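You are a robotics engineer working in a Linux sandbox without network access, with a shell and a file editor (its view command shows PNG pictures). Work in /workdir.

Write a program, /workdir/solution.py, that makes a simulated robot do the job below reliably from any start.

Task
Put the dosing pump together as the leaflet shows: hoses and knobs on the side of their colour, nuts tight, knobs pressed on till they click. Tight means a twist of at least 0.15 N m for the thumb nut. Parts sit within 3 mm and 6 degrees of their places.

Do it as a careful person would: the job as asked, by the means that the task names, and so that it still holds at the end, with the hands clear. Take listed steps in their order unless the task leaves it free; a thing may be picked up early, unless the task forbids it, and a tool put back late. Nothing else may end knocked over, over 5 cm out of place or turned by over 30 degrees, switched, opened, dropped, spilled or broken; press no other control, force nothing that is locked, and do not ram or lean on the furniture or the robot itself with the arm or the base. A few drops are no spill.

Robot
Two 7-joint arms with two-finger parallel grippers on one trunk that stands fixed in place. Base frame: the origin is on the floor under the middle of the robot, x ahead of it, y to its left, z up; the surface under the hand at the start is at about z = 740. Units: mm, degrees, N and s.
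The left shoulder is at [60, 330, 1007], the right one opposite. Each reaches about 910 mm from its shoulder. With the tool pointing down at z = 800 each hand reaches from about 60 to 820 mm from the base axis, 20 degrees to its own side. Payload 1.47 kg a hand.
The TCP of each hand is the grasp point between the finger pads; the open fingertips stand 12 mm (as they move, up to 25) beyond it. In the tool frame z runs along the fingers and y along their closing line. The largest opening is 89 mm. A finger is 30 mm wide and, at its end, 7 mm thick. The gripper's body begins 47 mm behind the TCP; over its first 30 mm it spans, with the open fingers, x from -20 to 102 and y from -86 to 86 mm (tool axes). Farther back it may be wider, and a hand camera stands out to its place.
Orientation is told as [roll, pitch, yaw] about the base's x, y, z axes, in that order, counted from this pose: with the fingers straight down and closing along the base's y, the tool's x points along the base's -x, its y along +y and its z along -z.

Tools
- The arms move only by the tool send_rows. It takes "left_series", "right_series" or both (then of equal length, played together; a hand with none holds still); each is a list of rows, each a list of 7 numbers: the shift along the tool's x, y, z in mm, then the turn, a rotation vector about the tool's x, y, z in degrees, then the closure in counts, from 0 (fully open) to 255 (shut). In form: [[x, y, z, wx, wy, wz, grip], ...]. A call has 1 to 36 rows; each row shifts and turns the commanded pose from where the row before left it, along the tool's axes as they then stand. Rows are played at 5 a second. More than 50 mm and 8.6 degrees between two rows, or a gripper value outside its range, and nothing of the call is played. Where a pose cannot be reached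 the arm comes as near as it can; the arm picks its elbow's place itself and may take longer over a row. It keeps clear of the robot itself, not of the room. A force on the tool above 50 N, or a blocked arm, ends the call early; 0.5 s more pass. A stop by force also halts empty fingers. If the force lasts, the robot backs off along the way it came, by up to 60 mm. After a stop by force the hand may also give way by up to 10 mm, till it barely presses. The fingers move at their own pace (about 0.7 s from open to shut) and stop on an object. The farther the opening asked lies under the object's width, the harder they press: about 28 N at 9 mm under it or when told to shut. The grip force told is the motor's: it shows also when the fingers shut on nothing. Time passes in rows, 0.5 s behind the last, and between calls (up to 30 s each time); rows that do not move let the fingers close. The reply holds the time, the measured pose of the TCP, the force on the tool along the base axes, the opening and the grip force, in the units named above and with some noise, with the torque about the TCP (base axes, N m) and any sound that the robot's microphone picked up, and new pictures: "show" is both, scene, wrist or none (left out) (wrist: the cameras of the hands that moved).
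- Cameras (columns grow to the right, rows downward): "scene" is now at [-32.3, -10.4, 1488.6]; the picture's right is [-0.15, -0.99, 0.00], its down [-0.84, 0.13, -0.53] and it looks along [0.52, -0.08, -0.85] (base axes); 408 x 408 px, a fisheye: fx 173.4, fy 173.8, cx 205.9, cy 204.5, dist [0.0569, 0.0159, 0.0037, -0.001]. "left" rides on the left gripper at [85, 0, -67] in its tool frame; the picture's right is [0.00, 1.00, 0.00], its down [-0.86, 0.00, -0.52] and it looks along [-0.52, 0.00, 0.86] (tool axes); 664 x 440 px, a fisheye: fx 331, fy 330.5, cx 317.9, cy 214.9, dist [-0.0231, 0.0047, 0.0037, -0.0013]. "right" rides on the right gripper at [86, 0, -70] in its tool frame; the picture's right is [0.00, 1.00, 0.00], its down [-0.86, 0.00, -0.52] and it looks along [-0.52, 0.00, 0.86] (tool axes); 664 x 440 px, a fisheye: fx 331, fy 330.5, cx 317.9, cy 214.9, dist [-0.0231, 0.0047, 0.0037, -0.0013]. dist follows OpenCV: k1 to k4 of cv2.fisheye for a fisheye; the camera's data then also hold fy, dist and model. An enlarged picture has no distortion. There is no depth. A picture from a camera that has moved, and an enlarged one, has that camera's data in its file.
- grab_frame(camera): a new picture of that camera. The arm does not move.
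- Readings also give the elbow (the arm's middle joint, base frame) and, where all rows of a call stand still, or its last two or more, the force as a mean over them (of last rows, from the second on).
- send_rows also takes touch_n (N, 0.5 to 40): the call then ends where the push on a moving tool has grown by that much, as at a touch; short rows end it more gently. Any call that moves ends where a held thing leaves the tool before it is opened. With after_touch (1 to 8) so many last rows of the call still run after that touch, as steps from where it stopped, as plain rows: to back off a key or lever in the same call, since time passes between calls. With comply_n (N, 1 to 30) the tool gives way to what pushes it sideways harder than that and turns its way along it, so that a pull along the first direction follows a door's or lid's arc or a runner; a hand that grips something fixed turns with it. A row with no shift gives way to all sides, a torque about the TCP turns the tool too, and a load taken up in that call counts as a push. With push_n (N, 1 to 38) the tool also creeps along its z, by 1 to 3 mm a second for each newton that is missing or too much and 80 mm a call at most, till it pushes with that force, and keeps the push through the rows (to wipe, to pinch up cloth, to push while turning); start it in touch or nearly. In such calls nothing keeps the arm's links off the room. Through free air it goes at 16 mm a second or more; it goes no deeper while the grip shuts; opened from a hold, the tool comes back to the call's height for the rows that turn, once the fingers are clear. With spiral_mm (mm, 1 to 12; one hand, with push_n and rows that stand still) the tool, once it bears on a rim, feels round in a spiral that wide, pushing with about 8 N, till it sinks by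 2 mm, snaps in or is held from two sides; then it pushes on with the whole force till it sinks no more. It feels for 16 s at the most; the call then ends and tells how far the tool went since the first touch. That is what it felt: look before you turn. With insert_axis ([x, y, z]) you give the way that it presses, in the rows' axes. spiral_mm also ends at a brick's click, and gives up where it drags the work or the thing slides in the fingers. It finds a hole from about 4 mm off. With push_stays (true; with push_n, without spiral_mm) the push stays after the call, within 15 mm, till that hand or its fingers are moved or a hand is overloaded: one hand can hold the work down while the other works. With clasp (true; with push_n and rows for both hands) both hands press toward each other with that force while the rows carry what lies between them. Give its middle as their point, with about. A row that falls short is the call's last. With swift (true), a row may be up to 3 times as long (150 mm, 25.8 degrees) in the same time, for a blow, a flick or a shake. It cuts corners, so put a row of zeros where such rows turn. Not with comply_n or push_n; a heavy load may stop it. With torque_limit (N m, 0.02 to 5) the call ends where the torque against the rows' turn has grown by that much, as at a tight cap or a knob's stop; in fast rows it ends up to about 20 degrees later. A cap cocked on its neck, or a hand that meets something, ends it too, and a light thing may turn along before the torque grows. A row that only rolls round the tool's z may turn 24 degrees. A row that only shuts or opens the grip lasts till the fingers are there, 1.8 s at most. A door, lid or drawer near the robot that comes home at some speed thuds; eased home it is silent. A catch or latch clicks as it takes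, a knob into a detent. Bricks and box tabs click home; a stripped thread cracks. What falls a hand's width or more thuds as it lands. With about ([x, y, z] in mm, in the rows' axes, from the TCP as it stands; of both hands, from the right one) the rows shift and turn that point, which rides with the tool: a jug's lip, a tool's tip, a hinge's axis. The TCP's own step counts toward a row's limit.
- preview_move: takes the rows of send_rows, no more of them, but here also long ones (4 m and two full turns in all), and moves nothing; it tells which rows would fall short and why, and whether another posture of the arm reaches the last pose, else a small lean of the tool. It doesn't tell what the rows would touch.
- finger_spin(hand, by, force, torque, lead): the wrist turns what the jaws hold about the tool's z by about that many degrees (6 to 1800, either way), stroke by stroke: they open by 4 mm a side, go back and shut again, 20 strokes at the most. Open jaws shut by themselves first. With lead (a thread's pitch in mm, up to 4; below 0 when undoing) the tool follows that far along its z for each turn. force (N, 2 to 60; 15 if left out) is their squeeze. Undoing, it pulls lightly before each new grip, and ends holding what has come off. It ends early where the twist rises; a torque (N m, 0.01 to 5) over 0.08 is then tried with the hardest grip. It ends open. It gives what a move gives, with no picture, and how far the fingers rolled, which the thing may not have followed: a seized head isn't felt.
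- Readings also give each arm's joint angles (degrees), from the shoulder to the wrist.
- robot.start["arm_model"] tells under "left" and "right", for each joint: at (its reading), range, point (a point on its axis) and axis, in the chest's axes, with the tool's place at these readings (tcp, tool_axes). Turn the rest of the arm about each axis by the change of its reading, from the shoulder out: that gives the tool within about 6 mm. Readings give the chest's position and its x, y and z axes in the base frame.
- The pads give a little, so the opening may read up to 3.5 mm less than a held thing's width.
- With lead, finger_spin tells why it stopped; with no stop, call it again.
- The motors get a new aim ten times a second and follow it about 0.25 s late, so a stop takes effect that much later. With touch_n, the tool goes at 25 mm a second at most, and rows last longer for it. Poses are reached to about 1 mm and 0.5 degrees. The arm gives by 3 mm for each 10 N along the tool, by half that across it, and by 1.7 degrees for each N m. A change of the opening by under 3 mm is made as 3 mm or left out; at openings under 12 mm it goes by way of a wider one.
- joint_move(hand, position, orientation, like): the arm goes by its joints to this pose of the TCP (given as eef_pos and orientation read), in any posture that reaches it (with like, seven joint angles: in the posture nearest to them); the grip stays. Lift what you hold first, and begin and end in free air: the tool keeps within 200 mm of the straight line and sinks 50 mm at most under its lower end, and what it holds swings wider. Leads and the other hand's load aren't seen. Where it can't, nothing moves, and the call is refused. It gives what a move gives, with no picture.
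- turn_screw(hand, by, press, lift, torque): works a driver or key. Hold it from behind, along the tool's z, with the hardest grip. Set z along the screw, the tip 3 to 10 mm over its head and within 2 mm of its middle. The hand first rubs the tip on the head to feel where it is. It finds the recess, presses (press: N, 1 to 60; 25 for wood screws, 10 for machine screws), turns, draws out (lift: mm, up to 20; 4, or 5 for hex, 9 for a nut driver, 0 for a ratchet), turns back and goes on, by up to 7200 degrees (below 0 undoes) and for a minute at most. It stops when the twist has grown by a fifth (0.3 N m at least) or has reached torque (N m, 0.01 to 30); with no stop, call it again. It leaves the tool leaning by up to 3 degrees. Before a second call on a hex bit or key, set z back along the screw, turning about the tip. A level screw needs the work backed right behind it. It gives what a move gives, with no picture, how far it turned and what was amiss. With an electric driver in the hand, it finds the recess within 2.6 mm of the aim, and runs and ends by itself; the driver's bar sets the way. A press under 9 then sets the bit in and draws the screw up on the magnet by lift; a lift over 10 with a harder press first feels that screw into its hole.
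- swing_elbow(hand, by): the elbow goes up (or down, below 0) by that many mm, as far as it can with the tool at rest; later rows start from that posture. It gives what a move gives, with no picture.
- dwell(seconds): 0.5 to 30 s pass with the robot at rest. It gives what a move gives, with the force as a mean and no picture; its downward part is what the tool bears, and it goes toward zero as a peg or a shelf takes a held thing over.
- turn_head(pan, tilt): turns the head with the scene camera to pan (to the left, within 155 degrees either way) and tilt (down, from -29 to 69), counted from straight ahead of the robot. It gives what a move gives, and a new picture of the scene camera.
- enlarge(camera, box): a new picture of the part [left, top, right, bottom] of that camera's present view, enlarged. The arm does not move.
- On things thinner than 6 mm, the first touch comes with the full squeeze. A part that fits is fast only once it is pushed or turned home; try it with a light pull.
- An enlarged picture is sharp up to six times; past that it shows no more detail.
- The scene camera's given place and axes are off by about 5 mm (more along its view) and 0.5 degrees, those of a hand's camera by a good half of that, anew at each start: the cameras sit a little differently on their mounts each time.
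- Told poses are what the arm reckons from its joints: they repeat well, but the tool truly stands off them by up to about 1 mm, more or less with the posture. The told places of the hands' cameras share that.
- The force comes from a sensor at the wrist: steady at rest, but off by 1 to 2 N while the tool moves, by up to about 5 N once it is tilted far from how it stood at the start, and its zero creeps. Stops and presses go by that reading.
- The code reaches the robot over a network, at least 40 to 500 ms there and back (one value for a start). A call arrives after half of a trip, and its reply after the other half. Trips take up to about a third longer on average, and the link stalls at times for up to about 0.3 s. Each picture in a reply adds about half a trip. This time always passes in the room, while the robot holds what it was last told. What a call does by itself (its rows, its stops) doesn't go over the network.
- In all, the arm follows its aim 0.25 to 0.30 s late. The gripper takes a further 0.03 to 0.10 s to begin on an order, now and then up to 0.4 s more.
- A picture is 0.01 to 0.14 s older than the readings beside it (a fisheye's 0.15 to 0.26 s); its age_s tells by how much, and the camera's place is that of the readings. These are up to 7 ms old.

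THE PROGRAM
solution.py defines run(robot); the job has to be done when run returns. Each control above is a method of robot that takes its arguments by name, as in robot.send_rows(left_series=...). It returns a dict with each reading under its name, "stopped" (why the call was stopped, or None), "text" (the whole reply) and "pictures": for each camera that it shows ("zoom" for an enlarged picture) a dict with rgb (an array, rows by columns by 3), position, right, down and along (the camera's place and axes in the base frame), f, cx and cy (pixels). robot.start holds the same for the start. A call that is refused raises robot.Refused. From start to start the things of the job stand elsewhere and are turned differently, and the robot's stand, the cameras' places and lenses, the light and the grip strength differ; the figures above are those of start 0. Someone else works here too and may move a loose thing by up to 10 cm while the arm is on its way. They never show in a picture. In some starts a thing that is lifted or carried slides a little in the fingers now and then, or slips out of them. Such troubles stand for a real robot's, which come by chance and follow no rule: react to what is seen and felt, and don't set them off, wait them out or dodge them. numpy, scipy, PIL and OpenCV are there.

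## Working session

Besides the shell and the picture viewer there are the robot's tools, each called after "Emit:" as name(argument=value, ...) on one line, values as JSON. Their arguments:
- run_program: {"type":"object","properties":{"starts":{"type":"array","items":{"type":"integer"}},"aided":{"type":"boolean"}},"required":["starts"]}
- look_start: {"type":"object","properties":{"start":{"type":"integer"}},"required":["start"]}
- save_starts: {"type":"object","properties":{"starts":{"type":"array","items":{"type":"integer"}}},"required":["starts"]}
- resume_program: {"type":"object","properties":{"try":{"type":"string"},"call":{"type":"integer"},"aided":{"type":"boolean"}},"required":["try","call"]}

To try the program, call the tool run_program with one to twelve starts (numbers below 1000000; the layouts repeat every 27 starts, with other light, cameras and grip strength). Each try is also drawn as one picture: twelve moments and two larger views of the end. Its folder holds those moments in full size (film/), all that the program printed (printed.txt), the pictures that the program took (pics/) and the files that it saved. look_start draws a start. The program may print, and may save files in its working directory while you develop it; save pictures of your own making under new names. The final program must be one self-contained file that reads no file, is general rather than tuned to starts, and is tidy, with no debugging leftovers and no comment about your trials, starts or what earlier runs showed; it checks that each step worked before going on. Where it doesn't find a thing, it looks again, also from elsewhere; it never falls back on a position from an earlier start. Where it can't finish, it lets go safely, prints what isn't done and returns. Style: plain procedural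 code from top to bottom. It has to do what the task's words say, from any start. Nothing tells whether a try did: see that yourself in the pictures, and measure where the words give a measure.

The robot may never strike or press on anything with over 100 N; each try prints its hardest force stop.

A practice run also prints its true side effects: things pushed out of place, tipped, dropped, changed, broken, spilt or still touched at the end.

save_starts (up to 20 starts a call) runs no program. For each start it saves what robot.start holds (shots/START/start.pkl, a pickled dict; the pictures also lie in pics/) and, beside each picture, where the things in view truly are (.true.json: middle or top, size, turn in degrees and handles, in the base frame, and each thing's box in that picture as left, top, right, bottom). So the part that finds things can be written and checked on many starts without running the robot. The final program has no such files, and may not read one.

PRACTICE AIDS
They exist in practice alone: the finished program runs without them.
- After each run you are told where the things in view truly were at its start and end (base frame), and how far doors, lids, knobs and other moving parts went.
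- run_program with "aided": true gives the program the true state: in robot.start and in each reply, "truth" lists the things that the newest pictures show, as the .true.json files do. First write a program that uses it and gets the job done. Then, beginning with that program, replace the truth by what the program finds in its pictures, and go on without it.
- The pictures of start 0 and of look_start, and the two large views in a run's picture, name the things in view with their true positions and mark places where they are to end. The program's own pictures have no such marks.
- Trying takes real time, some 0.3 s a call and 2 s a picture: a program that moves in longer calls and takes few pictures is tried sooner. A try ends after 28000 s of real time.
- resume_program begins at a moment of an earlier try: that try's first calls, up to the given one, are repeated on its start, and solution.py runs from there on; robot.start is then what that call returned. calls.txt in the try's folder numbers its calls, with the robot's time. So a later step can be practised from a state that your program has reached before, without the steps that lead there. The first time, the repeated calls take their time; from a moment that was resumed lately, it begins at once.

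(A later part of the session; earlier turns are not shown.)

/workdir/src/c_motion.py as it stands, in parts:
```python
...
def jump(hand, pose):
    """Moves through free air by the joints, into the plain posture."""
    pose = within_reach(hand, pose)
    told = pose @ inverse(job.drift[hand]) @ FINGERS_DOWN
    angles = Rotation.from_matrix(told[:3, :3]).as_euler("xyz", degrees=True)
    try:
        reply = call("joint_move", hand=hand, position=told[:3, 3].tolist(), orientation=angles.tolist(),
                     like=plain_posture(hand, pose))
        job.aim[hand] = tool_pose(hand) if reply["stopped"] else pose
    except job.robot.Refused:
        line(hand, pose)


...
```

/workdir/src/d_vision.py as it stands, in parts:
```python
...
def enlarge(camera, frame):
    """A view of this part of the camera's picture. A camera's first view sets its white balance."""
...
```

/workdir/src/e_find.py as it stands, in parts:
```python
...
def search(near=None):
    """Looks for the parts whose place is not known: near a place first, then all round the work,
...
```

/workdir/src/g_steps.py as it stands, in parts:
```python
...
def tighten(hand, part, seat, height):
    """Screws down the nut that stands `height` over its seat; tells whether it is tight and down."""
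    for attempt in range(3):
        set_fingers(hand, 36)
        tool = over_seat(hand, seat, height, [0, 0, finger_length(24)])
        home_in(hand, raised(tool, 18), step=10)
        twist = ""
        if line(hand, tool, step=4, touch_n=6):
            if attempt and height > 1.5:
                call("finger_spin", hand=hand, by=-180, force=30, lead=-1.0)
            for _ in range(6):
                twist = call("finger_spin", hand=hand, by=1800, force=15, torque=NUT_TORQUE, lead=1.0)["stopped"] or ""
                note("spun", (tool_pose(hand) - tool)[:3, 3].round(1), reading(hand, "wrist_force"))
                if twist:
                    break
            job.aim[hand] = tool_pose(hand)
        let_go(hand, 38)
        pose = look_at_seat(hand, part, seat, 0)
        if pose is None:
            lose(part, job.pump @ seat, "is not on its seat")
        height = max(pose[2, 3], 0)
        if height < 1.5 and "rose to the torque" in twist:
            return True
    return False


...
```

View /workdir/v.png

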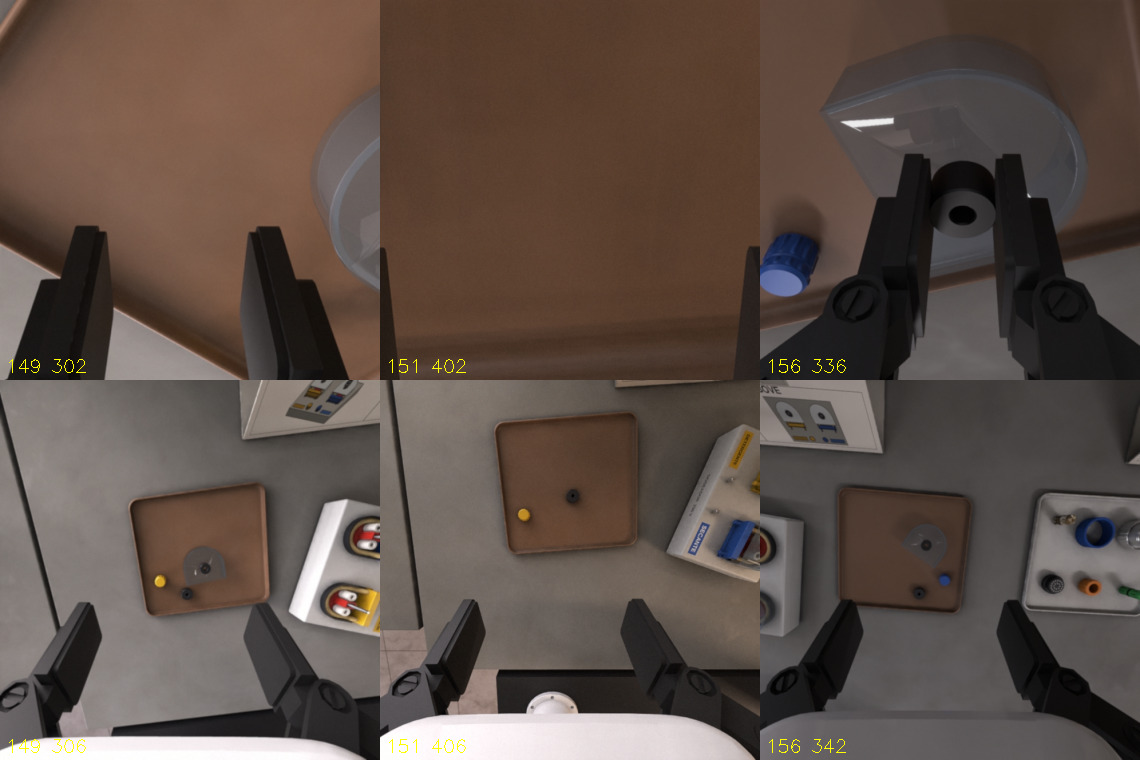

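```bash
cd /workdir; cat dev/sl.py; python - <<'EOF'
import glob,re,collections
import numpy as np
n=0; cnt=collections.Counter()
for run in sorted(glob.glob('/workdir/runs/0*')):
    b=int(run.split('/')[-1][:3])
    if b>=27 or not glob.glob(run+'/log.txt'): continue
    L=open(run+'/log.txt').read().split('\n')
    if any('FORCED' in l or 'forced' in l for l in L): continue
    n+=1; grip=None; k=0
    for i,l in enumerate(L):
        if '] grip' in l: k=0; t0=l.split('|')[0][1:]
        m=re.search(r'\] held (\w+) \[(.*?)\] \[(.*?)\] ([\d.]+)',l)
        if m:
            k+=1; v=np.array(m[2].split(),float); a=np.array(m[3].split(),float)
            if k==2: cnt[m[1]]+=1
            if k>1 and (np.abs(v).max()>1.2 or np.abs(a).max()>3.5): print(run[14:],'SLIDE',m[1],v,a,m[4])
        if re.search(r'left the|leaves the|slipped',l): print(run[14:],'OUT',t0,l[:150],'|',[x.split('== ')[1][:20] for x in L[:i] if '== ' in x][-1:])
print(n,cnt)
EOF
```

```text
import re,glob,sys
for d in sys.argv[1:]:
  for run in sorted(glob.glob(f'runs/{d}*')):
    out=[];n=0;kind=''
    for l in open(run+'/log.txt'):
        if '== install' in l: n+=1; kind=l.split()[3]
        m=re.search(r'held (\w+) \[(.*?)\] \[(.*?)\] ([\d.]+)',l)
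        if m:
            v=[float(x) for x in m[2].split()]; r=[float(x) for x in m[3].split()]
            if abs(v[2])>1.3 or abs(v[0])>1.3 or abs(r[0])>2 or abs(r[1])>2.5: out.append(f'{n}:{m[1]}{v}{r}@{m[4]}')
        m=re.search(r'\] spiral \[(.*?)\]',l)
        if m and kind!='knob': out.append(f'{n}:{kind} spiral {m[1].split()}')
        if 'left the tool' in l: out.append(f'{n}:{kind} OUT')
    print(run[-3:],*out)
015_start66 OUT 1000 [98|52]    > send_rows ['stopped in row 28 (right hand): the held thing left the tool; the commanded pose is now the measured one'] | []
017_start87 SLIDE rotor [-0.  -0.  -5.3] [0.2 0. ] 0.84
017_start87 SLIDE rotor [-0.1 -0.1 -4. ] [-0.  0.] 0.85
017_start92 SLIDE rotor [ 0.1  0.  -6. ] [ 0. -0.] 0.76
018_start115 SLIDE hose [-0.2  0.1 -3.9] [ 0.4 -0. ] 0.84
018_start122 SLIDE rotor [  0.6   0.  -11.8] [ 0. -0.] 0.64
018_start122 SLIDE roller [ 0.1 -0.   1.6] [-0.1  0. ] 0.58
018_start122 SLIDE roller [ 0.1 -0.2  1.3] [-0.1  0. ] 0.3
018_start122 SLIDE cover [-0.2 -0.  -1.3] [ 2.7 -2.3] 0.82
018_start122 SLIDE knob [0.  0.  1.3] [ 0.1 -0. ] 0.86
018_start124 SLIDE cover [-0.4  0.  -1.4] [ 1.1 -4.3] 0.85
018_start125 SLIDE rotor [ 0.   0.  -8.1] [ 0.1 -0. ] 0.74
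018_start125 SLIDE hose [-0.2  0.1 -3.9] [0. 0.] 0.78
018_start126 SLIDE rotor [ 0.1 -0.  -4.3] [ 0. -0.] 0.82
018_start127 OUT 540 [543|293]    > send_rows ['stopped in row 4 (left hand): the held thing left the tool; the commanded pose is now the measured one'] | ['install cover blue l']
018_start130 SLIDE hose [ 0.2 -0.  -3.9] [-0.  0.] 0.74
018_start130 SLIDE hose [-0.   0.1 -4.3] [-0.6  0. ] 0.76
018_start132 SLIDE rotor [ 0.1  0.1 -4.7] [-0. -0.] 0.85
33 Counter({'roller': 80, 'rotor': 40, 'hose': 40, 'cover': 39, 'nut': 38, 'knob': 37})
```

Emit:
run_program(starts=[158,159,161,162,163,165,166,168,169,170,172,174])

```text
start 158: the program ran to its end; ended at 923 s after 469 calls; force stops 0; side effects: none; picture: runs/033_start158/film.png
truly, at the start (base frame, mm): dosing pump middle [592.0, 7.0, 792.0], turned -56.0 degrees; pump rotor middle [577.0, 235.0, 756.0], turned -84.0 degrees; pump roller middle [550.0, 298.0, 753.0], turned -84.0 degrees; pump roller middle [600.0, 303.0, 753.0], turned -84.0 degrees; yellow pump hose middle [692.0, 262.0, 755.0], turned -84.0 degrees; pump cover middle [683.0, 376.0, 765.0], turned -84.0 degrees; pump rotor middle [565.0, -200.0, 756.0], turned -90.0 degrees; pump roller middle [545.0, -265.0, 753.0], turned -90.0 degrees; pump roller middle [595.0, -265.0, 753.0], turned -90.0 degrees; blue pump hose middle [682.0, -215.0, 755.0], turned -90.0 degrees; pump cover middle [685.0, -330.0, 765.0], turned -90.0 degrees; thumb nut middle [551.0, 348.0, 750.0], turned -84.0 degrees; yellow speed knob middle [580.0, 401.0, 753.0], turned -84.0 degrees; thumb nut middle [550.0, -315.0, 750.0], turned -90.0 degrees; blue speed knob middle [585.0, -365.0, 753.0], turned -90.0 degrees; brown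 detergent tray middle [634.0, 316.0, 746.0], turned -84.0 degrees
truly, at the end (base frame, mm): dosing pump middle [589.0, 5.0, 792.0], turned -56.0 degrees; pump rotor middle [580.0, 71.0, 804.0], turned -56.0 degrees; pump roller middle [588.0, 60.0, 804.0], turned -139.0 degrees; pump roller middle [573.0, 83.0, 804.0], turned -139.0 degrees; yellow pump hose middle [569.0, 65.0, 803.0], turned -56.0 degrees; pump cover middle [584.0, 74.0, 813.0], turned -56.0 degrees; pump rotor middle [648.0, -27.0, 804.0], turned -56.0 degrees; pump roller middle [656.0, -38.0, 804.0], turned -145.0 degrees; pump roller middle [640.0, -16.0, 804.0], turned 34.0 degrees; blue pump hose middle [638.0, -34.0, 803.0], turned -56.0 degrees; pump cover middle [651.0, -25.0, 813.0], turned -56.0 degrees; thumb nut middle [580.0, 71.0, 840.0], turned -131.0 degrees; yellow speed knob middle [523.0, -8.0, 801.0], turned -122.0 degrees; thumb nut middle [648.0, -28.0, 840.0], turned -59.0 degrees; blue speed knob middle [553.0, -52.0, 801.0], turned -46.0 degrees; spray rose middle [590.0, -605.0, 754.0], turned -90.0 degrees
A knob could not be taken where it was last seen.
The pump is put together.

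start 159: the program ran to its end; ended at 951 s after 452 calls; force stops 0; side effects: none; picture: runs/033_start159/film.png
truly, at the start (base frame, mm): dosing pump middle [565.0, 2.0, 792.0], turned 27.0 degrees; pump rotor middle [578.0, 228.0, 756.0], turned -84.0 degrees; pump roller middle [551.0, 291.0, 753.0], turned -84.0 degrees; pump roller middle [601.0, 296.0, 753.0], turned -84.0 degrees; yellow pump hose middle [693.0, 256.0, 755.0], turned -84.0 degrees; pump cover middle [683.0, 371.0, 765.0], turned -84.0 degrees; pump rotor middle [565.0, -215.0, 756.0], turned -85.0 degrees; pump roller middle [551.0, -281.0, 753.0], turned -85.0 degrees; pump roller middle [601.0, -276.0, 753.0], turned -85.0 degrees; blue pump hose middle [683.0, -218.0, 755.0], turned -85.0 degrees; pump cover middle [697.0, -333.0, 765.0], turned -85.0 degrees; thumb nut middle [550.0, 341.0, 750.0], turned -84.0 degrees; yellow speed knob middle [580.0, 394.0, 753.0], turned -84.0 degrees; thumb nut middle [561.0, -331.0, 750.0], turned -85.0 degrees; blue speed knob middle [600.0, -377.0, 753.0], turned -85.0 degrees; brown detergent tray middle [634.0, 310.0, 746.0], turned -84.0 degrees
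truly, at the end (base frame, mm): dosing pump middle [561.0, 2.0, 792.0], turned 27.0 degrees; pump rotor middle [600.0, 56.0, 804.0], turned 27.0 degrees; pump roller middle [481.0, -5.0, 804.0], turned 121.0 degrees; pump roller middle [613.0, 62.0, 804.0], turned -55.0 degrees; yellow pump hose middle [500.0, -9.0, 803.0], turned 27.0 degrees; pump cover middle [598.0, 60.0, 813.0], turned 26.0 degrees; pump rotor middle [494.0, 1.0, 804.0], turned 24.0 degrees; pump roller middle [507.0, 7.0, 804.0], turned -43.0 degrees; pump roller middle [588.0, 49.0, 804.0], turned -55.0 degrees; blue pump hose middle [606.0, 45.0, 803.0], turned 27.0 degrees; pump cover middle [491.0, 6.0, 813.0], turned 28.0 degrees; thumb nut middle [600.0, 56.0, 840.0], turned -131.0 degrees; yellow speed knob middle [565.0, -65.0, 801.0], turned -116.0 degrees; thumb nut middle [494.0, 1.0, 840.0], turned -52.0 degrees; blue speed knob middle [613.0, -41.0, 801.0], turned -37.0 degrees; spray rose middle [590.0, -605.0, 754.0], turned -90.0 degrees
The pump is put together.

start 161: the program ran to its end; ended at 968 s after 458 calls; force stops 0; side effects: none; picture: runs/033_start161/film.png
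truly, at the start (base frame, mm): dosing pump middle [572.0, -108.0, 792.0], turned -87.0 degrees; pump rotor middle [515.0, 120.0, 756.0], turned -90.0 degrees; pump roller middle [495.0, 185.0, 753.0], turned -90.0 degrees; pump roller middle [545.0, 185.0, 753.0], turned -90.0 degrees; yellow pump hose middle [632.0, 135.0, 755.0], turned -90.0 degrees; pump cover middle [635.0, 250.0, 765.0], turned -90.0 degrees; pump rotor middle [515.0, -300.0, 756.0], turned -90.0 degrees; pump roller middle [495.0, -365.0, 753.0], turned -90.0 degrees; pump roller middle [545.0, -365.0, 753.0], turned -90.0 degrees; blue pump hose middle [632.0, -315.0, 755.0], turned -90.0 degrees; pump cover middle [635.0, -430.0, 765.0], turned -90.0 degrees; thumb nut middle [500.0, 235.0, 750.0], turned -90.0 degrees; yellow speed knob middle [535.0, 285.0, 753.0], turned -90.0 degrees; thumb nut middle [500.0, -415.0, 750.0], turned -90.0 degrees; blue speed knob middle [535.0, -465.0, 753.0], turned -90.0 degrees; brown detergent tray middle [580.0, 195.0, 746.0], turned -90.0 degrees
truly, at the end (base frame, mm): dosing pump middle [572.0, -108.0, 792.0], turned -87.0 degrees; pump rotor middle [599.0, -47.0, 804.0], turned -86.0 degrees; pump roller middle [598.0, -33.0, 804.0], turned -58.0 degrees; pump roller middle [600.0, -61.0, 804.0], turned -144.0 degrees; yellow pump hose middle [586.0, -48.0, 803.0], turned -87.0 degrees; pump cover middle [604.0, -47.0, 813.0], turned -87.0 degrees; pump rotor middle [605.0, -166.0, 804.0], turned 93.0 degrees; pump roller middle [604.0, -153.0, 804.0], turned 2.0 degrees; pump roller middle [606.0, -180.0, 804.0], turned 147.0 degrees; blue pump hose middle [592.0, -167.0, 803.0], turned -87.0 degrees; pump cover middle [610.0, -166.0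, 813.0], turned -88.0 degrees; thumb nut middle [599.0, -47.0, 840.0], turned -116.0 degrees; yellow speed knob middle [508.0, -84.0, 801.0], turned -102.0 degrees; thumb nut middle [604.0, -167.0, 840.0], turned -74.0 degrees; blue speed knob middle [511.0, -138.0, 801.0], turned -77.0 degrees; brown rinse aid tray middle [580.0, -375.0, 746.0], turned -90.0 degrees
A knob could not be taken where it was last seen.
The pump is put together.

start 162: the program ran to its end; ended at 917 s after 450 calls; force stops 0; side effects: none; picture: runs/033_start162/film.png
truly, at the start (base frame, mm): dosing pump middle [592.0, 54.0, 792.0], turned -157.0 degrees; pump rotor middle [526.0, 258.0, 756.0], turned -84.0 degrees; pump roller middle [500.0, 321.0, 753.0], turned -84.0 degrees; pump roller middle [550.0, 326.0, 753.0], turned -84.0 degrees; yellow pump hose middle [642.0, 285.0, 755.0], turned -84.0 degrees; pump cover middle [633.0, 400.0, 765.0], turned -84.0 degrees; pump rotor middle [515.0, -150.0, 756.0], turned -90.0 degrees; pump roller middle [495.0, -215.0, 753.0], turned -90.0 degrees; pump roller middle [545.0, -215.0, 753.0], turned -90.0 degrees; blue pump hose middle [632.0, -165.0, 755.0], turned -90.0 degrees; pump cover middle [635.0, -280.0, 765.0], turned -90.0 degrees; thumb nut middle [500.0, 371.0, 750.0], turned -84.0 degrees; yellow speed knob middle [530.0, 424.0, 753.0], turned -84.0 degrees; thumb nut middle [500.0, -265.0, 750.0], turned -90.0 degrees; blue speed knob middle [535.0, -315.0, 753.0], turned -90.0 degrees; brown detergent tray middle [584.0, 339.0, 746.0], turned -84.0 degrees
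truly, at the end (base frame, mm): dosing pump middle [591.0, 54.0, 792.0], turned -157.0 degrees; pump rotor middle [658.0, 50.0, 804.0], turned 22.0 degrees; pump roller middle [645.0, 44.0, 804.0], turned 119.0 degrees; pump roller middle [670.0, 55.0, 804.0], turned -37.0 degrees; yellow pump hose middle [653.0, 61.0, 803.0], turned -157.0 degrees; pump cover middle [660.0, 45.0, 813.0], turned -157.0 degrees; pump rotor middle [547.0, 3.0, 804.0], turned -157.0 degrees; pump roller middle [560.0, 9.0, 804.0], turned -88.0 degrees; pump roller middle [535.0, -2.0, 804.0], turned -88.0 degrees; blue pump hose middle [542.0, 14.0, 803.0], turned -157.0 degrees; pump cover middle [550.0, -1.0, 813.0], turned -157.0 degrees; thumb nut middle [658.0, 49.0, 840.0], turned -115.0 degrees; yellow speed knob middle [592.0, 121.0, 801.0], turned -121.0 degrees; thumb nut middle [547.0, 3.0, 840.0], turned -83.0 degrees; blue speed knob middle [542.0, 100.0, 801.0], turned -67.0 degrees; spray rose middle [540.0, -555.0, 754.0], turned -90.0 degrees
The pump is put together.

start 163: the program ran to its end; ended at 971 s after 459 calls; force stops 0; side effects: none; picture: runs/033_start163/film.png
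truly, at the start (base frame, mm): dosing pump middle [578.0, -50.0, 792.0], turned -14.0 degrees; pump rotor middle [565.0, 170.0, 756.0], turned -90.0 degrees; pump roller middle [545.0, 235.0, 753.0], turned -90.0 degrees; pump roller middle [595.0, 235.0, 753.0], turned -90.0 degrees; yellow pump hose middle [682.0, 185.0, 755.0], turned -90.0 degrees; pump cover middle [685.0, 300.0, 765.0], turned -90.0 degrees; pump rotor middle [571.0, -265.0, 756.0], turned -88.0 degrees; pump roller middle [553.0, -331.0, 753.0], turned -88.0 degrees; pump roller middle [603.0, -329.0, 753.0], turned -88.0 degrees; blue pump hose middle [689.0, -277.0, 755.0], turned -88.0 degrees; pump cover middle [695.0, -391.0, 765.0], turned -88.0 degrees; thumb nut middle [550.0, 285.0, 750.0], turned -90.0 degrees; yellow speed knob middle [585.0, 335.0, 753.0], turned -90.0 degrees; thumb nut middle [560.0, -381.0, 750.0], turned -88.0 degrees; blue speed knob middle [596.0, -430.0, 753.0], turned -88.0 degrees; brown rinse aid tray middle [638.0, -338.0, 746.0], turned -88.0 degrees
truly, at the end (base frame, mm): dosing pump middle [578.0, -50.0, 792.0], turned -14.0 degrees; pump rotor middle [527.0, -7.0, 804.0], turned -14.0 degrees; pump roller middle [541.0, -11.0, 804.0], turned -78.0 degrees; pump roller middle [514.0, -4.0, 804.0], turned -83.0 degrees; yellow pump hose middle [524.0, -19.0, 803.0], turned -14.0 degrees; pump cover middle [528.0, -2.0, 813.0], turned -14.0 degrees; pump rotor middle [643.0, -35.0, 804.0], turned 167.0 degrees; pump roller middle [630.0, -32.0, 804.0], turned 108.0 degrees; pump roller middle [657.0, -38.0, 804.0], turned -102.0 degrees; blue pump hose middle [640.0, -48.0, 803.0], turned -14.0 degrees; pump cover middle [644.0, -31.0, 813.0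], turned -15.0 degrees; thumb nut middle [526.0, -7.0, 840.0], turned -157.0 degrees; yellow speed knob middle [537.0, -104.0, 801.0], turned -124.0 degrees; thumb nut middle [643.0, -35.0, 840.0], turned -40.0 degrees; blue speed knob middle [589.0, -117.0, 801.0], turned -62.0 degrees; spray rose middle [590.0, -655.0, 754.0], turned -90.0 degrees
A hose could not be taken where it was last seen.
The pump is put together.

start 165: the program ran to its end; ended at 870 s after 442 calls; force stops 0; side effects: pump nut1 is still touched; picture: runs/033_start165/film.png
truly, at the start (base frame, mm): dosing pump middle [596.0, -46.0, 792.0], turned 78.0 degrees; pump rotor middle [518.0, 173.0, 756.0], turned -88.0 degrees; pump roller middle [495.0, 237.0, 753.0], turned -88.0 degrees; pump roller middle [545.0, 239.0, 753.0], turned -88.0 degrees; yellow pump hose middle [635.0, 193.0, 755.0], turned -88.0 degrees; pump cover middle [633.0, 308.0, 765.0], turned -88.0 degrees; pump rotor middle [515.0, -250.0, 756.0], turned -90.0 degrees; pump roller middle [495.0, -315.0, 753.0], turned -90.0 degrees; pump roller middle [545.0, -315.0, 753.0], turned -90.0 degrees; blue pump hose middle [632.0, -265.0, 755.0], turned -90.0 degrees; pump cover middle [635.0, -380.0, 765.0], turned -90.0 degrees; thumb nut middle [498.0, 287.0, 750.0], turned -88.0 degrees; yellow speed knob middle [531.0, 339.0, 753.0], turned -88.0 degrees; thumb nut middle [500.0, -365.0, 750.0], turned -90.0 degrees; blue speed knob middle [535.0, -415.0, 753.0], turned -90.0 degrees; brown detergent tray middle [580.0, 251.0, 746.0], turned -88.0 degrees
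truly, at the end (base frame, mm): dosing pump middle [596.0, -46.0, 792.0], turned 78.0 degrees; pump rotor middle [554.0, -98.0, 804.0], turned -102.0 degrees; pump roller middle [576.0, 6.0, 804.0], turned -172.0 degrees; pump roller middle [551.0, -112.0, 804.0], turned -170.0 degrees; yellow pump hose middle [566.0, -101.0, 803.0], turned 78.0 degrees; pump cover middle [549.0, -97.0, 813.0], turned 78.0 degrees; pump rotor middle [579.0, 19.0, 804.0], turned -103.0 degrees; pump roller middle [583.0, 33.0, 804.0], turned -12.0 degrees; pump roller middle [557.0, -85.0, 804.0], turned -12.0 degrees; blue pump hose middle [591.0, 17.0, 803.0], turned 78.0 degrees; pump cover middle [574.0, 21.0, 813.0], turned 78.0 degrees; thumb nut middle [579.0, 19.0, 840.0], turned -127.0 degrees; yellow speed knob middle [531.0, 339.0, 753.0], turned -88.0 degrees; thumb nut middle [170.0, 15.0, 747.0], turned 0.0 degrees; blue speed knob middle [535.0, -415.0, 753.0], turned -90.0 degrees; spray rose middle [540.0, -655.0, 754.0], turned -90.0 degrees
A cover could not be taken where it was last seen.
A nut is not on its seat.
Stopped: no hand can bring a nut to its seat. Not fitted: nut, knob, knob

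start 166: the program ran to its end; ended at 1017 s after 458 calls; force stops 0; side effects: none; picture: runs/033_start166/film.png
truly, at the start (base frame, mm): dosing pump middle [540.0, -33.0, 792.0], turned 86.0 degrees; pump rotor middle [515.0, 170.0, 756.0], turned -90.0 degrees; pump roller middle [495.0, 235.0, 753.0], turned -90.0 degrees; pump roller middle [545.0, 235.0, 753.0], turned -90.0 degrees; yellow pump hose middle [632.0, 185.0, 755.0], turned -90.0 degrees; pump cover middle [635.0, 300.0, 765.0], turned -90.0 degrees; pump rotor middle [515.0, -250.0, 756.0], turned -90.0 degrees; pump roller middle [495.0, -315.0, 753.0], turned -90.0 degrees; pump roller middle [545.0, -315.0, 753.0], turned -90.0 degrees; blue pump hose middle [632.0, -265.0, 755.0], turned -90.0 degrees; pump cover middle [635.0, -380.0, 765.0], turned -90.0 degrees; thumb nut middle [500.0, 285.0, 750.0], turned -90.0 degrees; yellow speed knob middle [535.0, 335.0, 753.0], turned -90.0 degrees; thumb nut middle [500.0, -365.0, 750.0], turned -90.0 degrees; blue speed knob middle [535.0, -415.0, 753.0], turned -90.0 degrees; brown detergent tray middle [580.0, 245.0, 746.0], turned -90.0 degrees
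truly, at the end (base frame, mm): dosing pump middle [540.0, -33.0, 792.0], turned 86.0 degrees; pump rotor middle [505.0, -90.0, 804.0], turned -94.0 degrees; pump roller middle [504.0, -105.0, 804.0], turned -163.0 degrees; pump roller middle [514.0, 15.0, 804.0], turned -164.0 degrees; yellow pump hose middle [517.0, -91.0, 803.0], turned 85.0 degrees; pump cover middle [500.0, -90.0, 813.0], turned 86.0 degrees; pump rotor middle [515.0, 29.0, 804.0], turned -94.0 degrees; pump roller middle [516.0, 43.0, 804.0], turned -4.0 degrees; pump roller middle [507.0, -77.0, 804.0], turned -5.0 degrees; blue pump hose middle [527.0, 28.0, 803.0], turned 86.0 degrees; pump cover middle [509.0, 29.0, 813.0], turned 85.0 degrees; thumb nut middle [505.0, -90.0, 840.0], turned -142.0 degrees; yellow speed knob middle [599.0, -65.0, 801.0], turned -145.0 degrees; thumb nut middle [514.0, 29.0, 840.0], turned -80.0 degrees; blue speed knob middle [603.0, -11.0, 801.0], turned -64.0 degrees; spray rose middle [540.0, -655.0, 754.0], turned -90.0 degrees
A nut could not be taken where it was last seen.
The pump is put together.

start 168: the program ran to its end; ended at 1035 s after 449 calls; force stops 0; side effects: none; picture: runs/033_start168/film.png
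truly, at the start (base frame, mm): dosing pump middle [574.0, -87.0, 792.0], turned -89.0 degrees; pump rotor middle [517.0, 128.0, 756.0], turned -89.0 degrees; pump roller middle [496.0, 192.0, 753.0], turned -89.0 degrees; pump roller middle [546.0, 193.0, 753.0], turned -89.0 degrees; yellow pump hose middle [634.0, 144.0, 755.0], turned -89.0 degrees; pump cover middle [635.0, 259.0, 765.0], turned -89.0 degrees; pump rotor middle [515.0, -300.0, 756.0], turned -90.0 degrees; pump roller middle [495.0, -365.0, 753.0], turned -90.0 degrees; pump roller middle [545.0, -365.0, 753.0], turned -90.0 degrees; blue pump hose middle [632.0, -315.0, 755.0], turned -90.0 degrees; pump cover middle [635.0, -430.0, 765.0], turned -90.0 degrees; thumb nut middle [501.0, 242.0, 750.0], turned -89.0 degrees; yellow speed knob middle [535.0, 293.0, 753.0], turned -89.0 degrees; thumb nut middle [500.0, -415.0, 750.0], turned -90.0 degrees; blue speed knob middle [535.0, -465.0, 753.0], turned -90.0 degrees; brown detergent tray middle [581.0, 203.0, 746.0], turned -89.0 degrees
truly, at the end (base frame, mm): dosing pump middle [573.0, -89.0, 792.0], turned -90.0 degrees; pump rotor middle [603.0, -148.0, 804.0], turned -90.0 degrees; pump roller middle [604.0, -134.0, 804.0], turned -61.0 degrees; pump roller middle [604.0, -43.0, 804.0], turned -159.0 degrees; yellow pump hose middle [591.0, -29.0, 803.0], turned -90.0 degrees; pump cover middle [609.0, -29.0, 813.0], turned -90.0 degrees; pump rotor middle [603.0, -29.0, 804.0], turned 90.0 degrees; pump roller middle [603.0, -162.0, 804.0], turned -180.0 degrees; pump roller middle [603.0, -15.0, 804.0], turned 0.0 degrees; blue pump hose middle [591.0, -149.0, 803.0], turned -90.0 degrees; pump cover middle [608.0, -148.0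, 813.0], turned -88.0 degrees; thumb nut middle [603.0, -29.0, 840.0], turned -123.0 degrees; yellow speed knob middle [511.0, -62.0, 801.0], turned -120.0 degrees; thumb nut middle [603.0, -149.0, 840.0], turned -75.0 degrees; blue speed knob middle [511.0, -116.0, 801.0], turned -80.0 degrees; brown rinse aid tray middle [580.0, -375.0, 746.0], turned -90.0 degrees
The pump is put together.

start 169: the program ran to its end; ended at 1188 s after 479 calls; force stops 0; side effects: none; picture: runs/033_start169/film.png
truly, at the start (base frame, mm): dosing pump middle [664.0, -85.0, 792.0], turned 102.0 degrees; pump rotor middle [615.0, 120.0, 756.0], turned -90.0 degrees; pump roller middle [595.0, 185.0, 753.0], turned -90.0 degrees; pump roller middle [645.0, 185.0, 753.0], turned -90.0 degrees; yellow pump hose middle [732.0, 135.0, 755.0], turned -90.0 degrees; pump cover middle [735.0, 250.0, 765.0], turned -90.0 degrees; pump rotor middle [615.0, -315.0, 756.0], turned -85.0 degrees; pump roller middle [601.0, -382.0, 753.0], turned -85.0 degrees; pump roller middle [651.0, -377.0, 753.0], turned -85.0 degrees; blue pump hose middle [733.0, -320.0, 755.0], turned -85.0 degrees; pump cover middle [746.0, -434.0, 765.0], turned -85.0 degrees; thumb nut middle [600.0, 235.0, 750.0], turned -90.0 degrees; yellow speed knob middle [635.0, 285.0, 753.0], turned -90.0 degrees; thumb nut middle [610.0, -431.0, 750.0], turned -85.0 degrees; blue speed knob middle [649.0, -478.0, 753.0], turned -85.0 degrees; brown rinse aid tray middle [686.0, -384.0, 746.0], turned -85.0 degrees
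truly, at the end (base frame, mm): dosing pump middle [631.0, -85.0, 792.0], turned 104.0 degrees; pump rotor middle [587.0, -35.0, 804.0], turned 104.0 degrees; pump roller middle [591.0, -49.0, 804.0], turned -98.0 degrees; pump roller middle [584.0, -22.0, 804.0], turned 35.0 degrees; yellow pump hose middle [628.0, -148.0, 803.0], turned 104.0 degrees; pump cover middle [583.0, -35.0, 813.0], turned 104.0 degrees; pump rotor middle [616.0, -151.0, 804.0], turned -75.0 degrees; pump roller middle [613.0, -137.0, 804.0], turned 20.0 degrees; pump roller middle [620.0, -164.0, 804.0], turned -161.0 degrees; blue pump hose middle [600.0, -32.0, 803.0], turned 104.0 degrees; pump cover middle [612.0, -152.0, 813.0], turned 103.0 degrees; thumb nut middle [587.0, -34.0, 840.0], turned -124.0 degrees; yellow speed knob middle [697.0, -97.0, 801.0], turned -127.0 degrees; thumb nut middle [616.0, -151.0, 840.0], turned -79.0 degrees; blue speed knob middle [684.0, -44.0, 801.0], turned -21.0 degrees; spray rose middle [640.0, -705.0, 754.0], turned -90.0 degrees
A roller could not be taken where it was last seen.
The pump is put together.

start 170: the program ran to its end; ended at 1066 s after 475 calls; force stops 0; side effects: none; picture: runs/033_start170/film.png
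truly, at the start (base frame, mm): dosing pump middle [686.0, -145.0, 792.0], turned -88.0 degrees; pump rotor middle [617.0, 80.0, 756.0], turned -91.0 degrees; pump roller middle [598.0, 145.0, 753.0], turned -91.0 degrees; pump roller middle [648.0, 144.0, 753.0], turned -91.0 degrees; yellow pump hose middle [735.0, 93.0, 755.0], turned -91.0 degrees; pump cover middle [739.0, 208.0, 765.0], turned -91.0 degrees; pump rotor middle [615.0, -350.0, 756.0], turned -90.0 degrees; pump roller middle [595.0, -415.0, 753.0], turned -90.0 degrees; pump roller middle [645.0, -415.0, 753.0], turned -90.0 degrees; blue pump hose middle [732.0, -365.0, 755.0], turned -90.0 degrees; pump cover middle [735.0, -480.0, 765.0], turned -90.0 degrees; thumb nut middle [604.0, 195.0, 750.0], turned -91.0 degrees; yellow speed knob middle [640.0, 245.0, 753.0], turned -91.0 degrees; thumb nut middle [600.0, -465.0, 750.0], turned -90.0 degrees; blue speed knob middle [635.0, -515.0, 753.0], turned -90.0 degrees; brown rinse aid tray middle [680.0, -425.0, 746.0], turned -90.0 degrees
truly, at the end (base frame, mm): dosing pump middle [617.0, -122.0, 792.0], turned -87.0 degrees; pump rotor middle [644.0, -61.0, 804.0], turned -86.0 degrees; pump roller middle [644.0, -75.0, 804.0], turned -75.0 degrees; pump roller middle [642.0, -47.0, 804.0], turned 27.0 degrees; yellow pump hose middle [632.0, -62.0, 803.0], turned -87.0 degrees; pump cover middle [650.0, -61.0, 813.0], turned -87.0 degrees; pump rotor middle [650.0, -181.0, 804.0], turned 93.0 degrees; pump roller middle [650.0, -167.0, 804.0], turned 3.0 degrees; pump roller middle [651.0, -194.0, 804.0], turned -177.0 degrees; blue pump hose middle [637.0, -181.0, 803.0], turned -87.0 degrees; pump cover middle [655.0, -180.0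, 813.0], turned -87.0 degrees; thumb nut middle [644.0, -61.0, 840.0], turned -115.0 degrees; yellow speed knob middle [554.0, -98.0, 801.0], turned -119.0 degrees; thumb nut middle [650.0, -181.0, 840.0], turned -72.0 degrees; blue speed knob middle [556.0, -152.0, 801.0], turned -78.0 degrees; brown rinse aid tray middle [680.0, -425.0, 746.0], turned -90.0 degrees
A nut could not be taken where it was last seen.
The pump is put together.

start 172: the program ran to its end; ended at 1005 s after 460 calls; force stops 0; side effects: none; picture: runs/033_start172/film.png
truly, at the start (base frame, mm): dosing pump middle [571.0, -89.0, 792.0], turned -180.0 degrees; pump rotor middle [570.0, 120.0, 756.0], turned -90.0 degrees; pump roller middle [551.0, 185.0, 753.0], turned -90.0 degrees; pump roller middle [601.0, 185.0, 753.0], turned -90.0 degrees; yellow pump hose middle [688.0, 134.0, 755.0], turned -90.0 degrees; pump cover middle [691.0, 249.0, 765.0], turned -90.0 degrees; pump rotor middle [565.0, -300.0, 756.0], turned -90.0 degrees; pump roller middle [545.0, -365.0, 753.0], turned -90.0 degrees; pump roller middle [595.0, -365.0, 753.0], turned -90.0 degrees; blue pump hose middle [682.0, -315.0, 755.0], turned -90.0 degrees; pump cover middle [685.0, -430.0, 765.0], turned -90.0 degrees; thumb nut middle [556.0, 235.0, 750.0], turned -90.0 degrees; yellow speed knob middle [592.0, 285.0, 753.0], turned -90.0 degrees; thumb nut middle [550.0, -415.0, 750.0], turned -90.0 degrees; blue speed knob middle [585.0, -465.0, 753.0], turned -90.0 degrees; brown detergent tray middle [636.0, 195.0, 746.0], turned -90.0 degrees
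truly, at the end (base frame, mm): dosing pump middle [568.0, -89.0, 792.0], turned 179.0 degrees; pump rotor middle [628.0, -119.0, 804.0], turned 179.0 degrees; pump roller middle [522.0, -118.0, 804.0], turned -71.0 degrees; pump roller middle [494.0, -118.0, 804.0], turned 109.0 degrees; yellow pump hose middle [628.0, -107.0, 803.0], turned 180.0 degrees; pump cover middle [507.0, -123.0, 813.0], turned 178.0 degrees; pump rotor middle [508.0, -118.0, 804.0], turned 179.0 degrees; pump roller middle [642.0, -119.0, 804.0], turned -91.0 degrees; pump roller middle [614.0, -118.0, 804.0], turned -91.0 degrees; blue pump hose middle [508.0, -106.0, 803.0], turned 179.0 degrees; pump cover middle [627.0, -124.0, 813.0], turned 180.0 degrees; thumb nut middle [507.0, -118.0, 840.0], turned -137.0 degrees; yellow speed knob middle [596.0, -27.0, 801.0], turned -131.0 degrees; thumb nut middle [627.0, -119.0, 840.0], turned -63.0 degrees; blue speed knob middle [542.0, -26.0, 801.0], turned -31.0 degrees; brown rinse aid tray middle [630.0, -375.0, 746.0], turned -90.0 degrees
The pump is put together.

start 174: the program ran to its end; ended at 1000 s after 497 calls; force stops 0; side effects: none; picture: runs/033_start174/film.png
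truly, at the start (base frame, mm): dosing pump middle [733.0, -89.0, 792.0], turned -92.0 degrees; pump rotor middle [665.0, 120.0, 756.0], turned -90.0 degrees; pump roller middle [645.0, 185.0, 753.0], turned -90.0 degrees; pump roller middle [695.0, 185.0, 753.0], turned -90.0 degrees; yellow pump hose middle [782.0, 135.0, 755.0], turned -90.0 degrees; pump cover middle [785.0, 250.0, 765.0], turned -90.0 degrees; pump rotor middle [667.0, -309.0, 756.0], turned -86.0 degrees; pump roller middle [653.0, -375.0, 753.0], turned -86.0 degrees; pump roller middle [702.0, -372.0, 753.0], turned -86.0 degrees; blue pump hose middle [786.0, -315.0, 755.0], turned -86.0 degrees; pump cover middle [797.0, -429.0, 765.0], turned -86.0 degrees; thumb nut middle [650.0, 235.0, 750.0], turned -90.0 degrees; yellow speed knob middle [685.0, 285.0, 753.0], turned -90.0 degrees; thumb nut middle [661.0, -425.0, 750.0], turned -86.0 degrees; blue speed knob middle [700.0, -472.0, 753.0], turned -86.0 degrees
truly, at the end (base frame, mm): dosing pump middle [616.0, -79.0, 792.0], turned -93.0 degrees; pump rotor middle [650.0, -21.0, 804.0], turned 86.0 degrees; pump roller middle [651.0, -7.0, 804.0], turned 17.0 degrees; pump roller middle [649.0, -35.0, 804.0], turned -149.0 degrees; yellow pump hose middle [638.0, -21.0, 803.0], turned -93.0 degrees; pump cover middle [655.0, -22.0, 813.0], turned -93.0 degrees; pump rotor middle [643.0, -141.0, 804.0], turned -93.0 degrees; pump roller middle [644.0, -127.0, 804.0], turned 2.0 degrees; pump roller middle [642.0, -155.0, 804.0], turned -178.0 degrees; blue pump hose middle [630.0, -140.0, 803.0], turned -93.0 degrees; pump cover middle [647.0, -141.0, 813.0], turned -93.0 degrees; thumb nut middle [650.0, -21.0, 840.0], turned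 -136.0 degrees; yellow speed knob middle [556.0, -49.0, 801.0], turned -123.0 degrees; blue speed knob middle [553.0, -103.0, 801.0], turned -77.0 degrees
The pump is put together.
```

```bash
cd /workdir; grep -n "finger_spin" runs/033_start165/calls.txt | tr '\n' ';'; echo; awk 'NR>=355{printf "%s %s %s; ",$1,$2,$4}' runs/033_start165/calls.txt | sed 's/send_rows/S/g; s/enlarge/E/g; s/joint_move/J/g; s/finger_spin/SPIN/g'; echo; ls runs/033_start165/pics/*.png | tail -32 | sed 's/.*\///' | tr '\n' ' '
```

```text
432:432 764.8 s finger_spin;433:433 825.5 s finger_spin;434:434 858.0 s finger_spin;
355 592.0 E; 356 594.2 J; 357 595.3 S; 358 595.7 E; 359 597.9 J; 360 599.6 J; 361 600.9 S; 362 601.2 E; 363 603.4 J; 364 604.5 S; 365 604.8 E; 366 606.9 J; 367 609.5 J; 368 610.7 S; 369 611.1 E; 370 612.9 J; 371 614.0 S; 372 614.4 E; 373 616.4 J; 374 617.5 S; 375 617.8 E; 376 619.7 J; 377 620.7 S; 378 621.1 E; 379 623.2 J; 380 624.3 S; 381 624.6 E; 382 627.5 J; 383 631.0 J; 384 632.9 S; 385 633.2 E; 386 635.4 J; 387 636.5 S; 388 636.8 E; 389 639.8 J; 390 643.3 J; 391 644.4 S; 392 644.7 E; 393 646.3 J; 394 647.4 S; 395 647.7 E; 396 649.8 J; 397 650.8 S; 398 651.2 E; 399 653.2 J; 400 654.4 S; 401 654.6 E; 402 658.6 J; 403 661.1 J; 404 663.4 S; 405 663.8 E; 406 665.3 S; 407 667.8 S; 408 668.1 E; 409 671.5 S; 410 673.0 S; 411 673.3 E; 412 675.0 S; 413 676.9 S; 414 678.9 J; 415 680.8 S; 416 681.1 E; 417 681.7 E; 418 683.9 S; 419 685.0 S; 420 687.1 S; 421 688.1 S; 422 689.4 S; 423 690.8 S; 424 692.0 S; 425 693.6 S; 426 693.9 E; 427 694.7 E; 428 696.1 S; 429 697.6 S; 430 698.8 S; 431 700.6 S; 432 764.8 SPIN; 433 825.5 SPIN; 434 858.0 SPIN; 435 859.1 S; 436 860.5 S; 437 861.6 S; 438 863.1 S; 439 863.4 E; 440 864.3 E; 441 866.7 S; 442 869.7 J; 
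371_zoom.png 376_zoom.png 377_zoom.png 387_zoom.png 388_zoom.png 392_zoom.png 395_zoom.png 398_zoom.png 401_zoom.png 404_zoom.png 409_zoom.png 412_zoom.png 416_zoom.png 419_zoom.png 422_zoom.png 425_zoom.png 428_zoom.png 433_zoom.png 436_zoom.png 440_zoom.png 443_zoom.png 446_zoom.png 449_zoom.png 453_zoom.png 457_zoom.png 460_zoom.png 465_zoom.png 466_zoom.png 475_zoom.png 476_zoom.png 490_zoom.png 491_zoom.png 
```

```bash
cd /workdir; awk 'NR>=300&&NR<355{printf "%s %s %s; ",$1,$2,$4}' runs/033_start165/calls.txt | sed 's/send_rows/S/g; s/enlarge/E/g; s/joint_move/J/g; s/finger_spin/SPIN/g'; python - <<'EOF'
import glob,cv2,numpy as np,json
fs=sorted(glob.glob('/workdir/runs/033_start165/pics/*_zoom.png'))
i=[k for k,f in enumerate(fs) if '387_' in f][0]
ims=[]
for f in fs[i-8:i+4]:
    im=cv2.resize(cv2.imread(f),(320,320),interpolation=cv2.INTER_AREA); cv2.putText(im,f[-12:-9],(5,312),0,.6,(0,255,255),1); ims.append(im)
cv2.imwrite('/workdir/v.png',np.vstack([np.hstack(ims[:6]),np.hstack(ims[6:])]))
EOF
```

```text
300 513.4 E; 301 515.1 S; 302 516.8 S; 303 520.7 J; 304 522.6 S; 305 522.9 E; 306 523.5 E; 307 525.7 S; 308 526.9 S; 309 531.5 S; 310 532.5 S; 311 533.8 S; 312 535.3 S; 313 536.5 S; 314 538.0 S; 315 538.4 E; 316 539.2 E; 317 540.9 S; 318 543.2 J; 319 544.7 S; 320 545.0 E; 321 546.5 S; 322 549.0 S; 323 549.4 E; 324 552.9 S; 325 554.1 S; 326 554.4 E; 327 556.2 S; 328 558.1 S; 329 560.5 J; 330 563.2 S; 331 563.5 E; 332 564.1 E; 333 566.2 S; 334 567.3 S; 335 569.4 S; 336 570.4 S; 337 571.7 S; 338 573.1 S; 339 574.3 S; 340 575.8 S; 341 576.1 E; 342 576.9 E; 343 578.4 S; 344 580.0 J; 345 581.4 S; 346 581.7 E; 347 583.6 J; 348 584.7 S; 349 585.0 E; 350 587.0 J; 351 588.1 S; 352 588.4 E; 353 590.6 J; 354 591.7 S; 
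```

View /workdir/v.png

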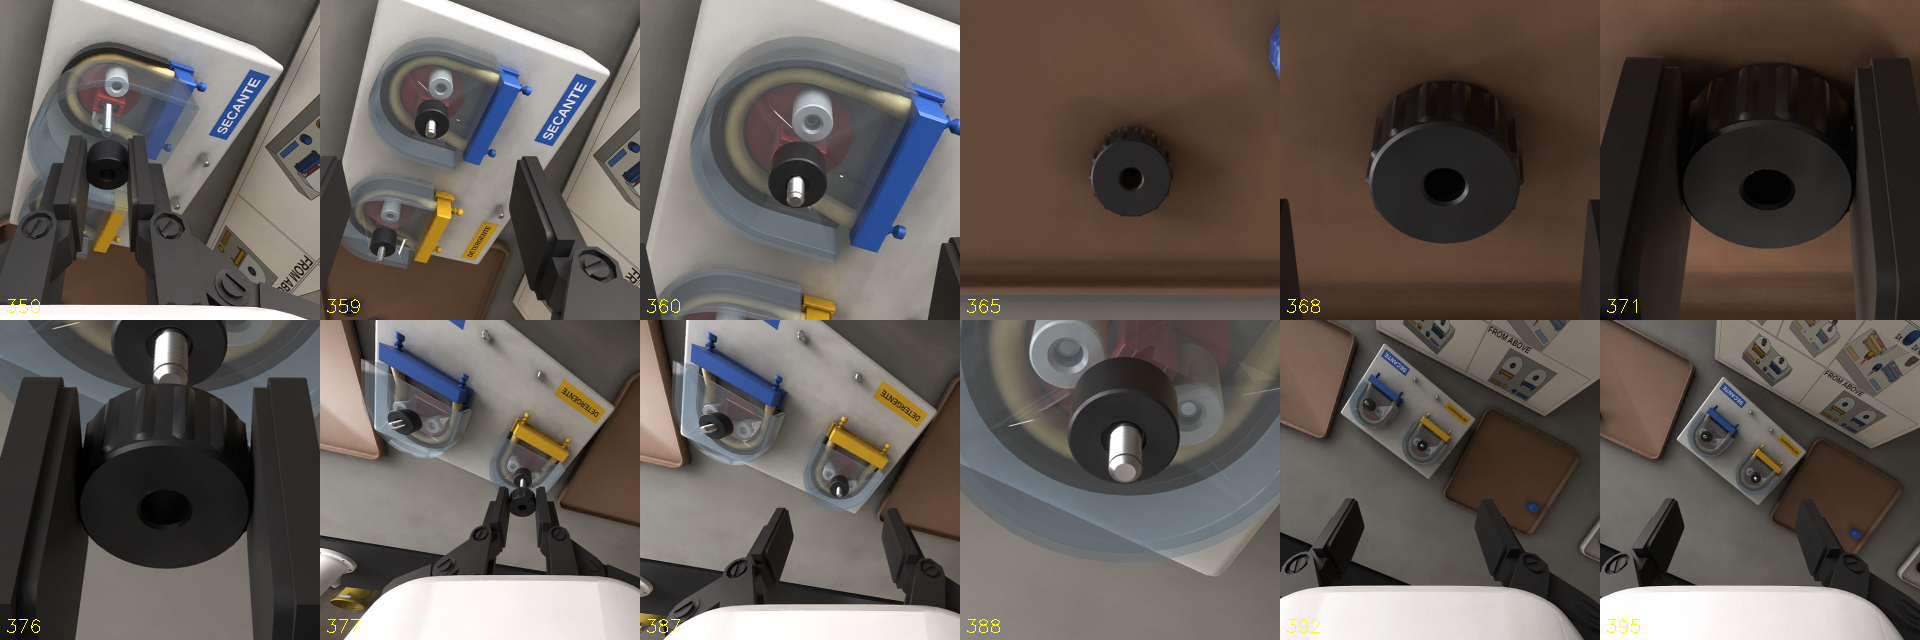

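```bash
cd /workdir; cp solution.py old5/final_033.py; cat > solution.py <<'EOF'
import numpy as np, cv2
def run(robot):
    def show(tag,r):
        tr=r.get('truth') or []
        print(tag,r.get('clock'),r.get('right_eef_pos'),r.get('right_orientation'),r.get('right_opening'),r.get('right_wrist_force'),r.get('right_wrist_torque'),
              [(t['name'][-4:],t['centre'],t.get('tilt')) for t in tr if 'nut' in t['name'] or 'cover' in t['name'] and t['centre'][1]<-50],[l for l in r['text'].split('\n') if l.startswith(('heard','stopped'))])
    show('start',robot.start)
    ims=[]
    def pic(tag):
        r=robot.enlarge(camera='right',box=[243,150,393,300]); ims.append(cv2.resize(r['pictures']['zoom']['rgb'],(400,400))[...,::-1])
        r=robot.grab_frame(camera='right'); show(tag,r)
    pic('held')
    show('opened',robot.send_rows(right_series=[[0,0,0,0,0,0,163]])); pic('open')
    show('up',robot.send_rows(right_series=[[0,0,-8.3,0,0,0,163]]*3)); pic('up')
    show('dwell',robot.dwell(seconds=2)); pic('later')
    cv2.imwrite('probe.png',np.hstack(ims))
EOF
```

```text
(no output)
```

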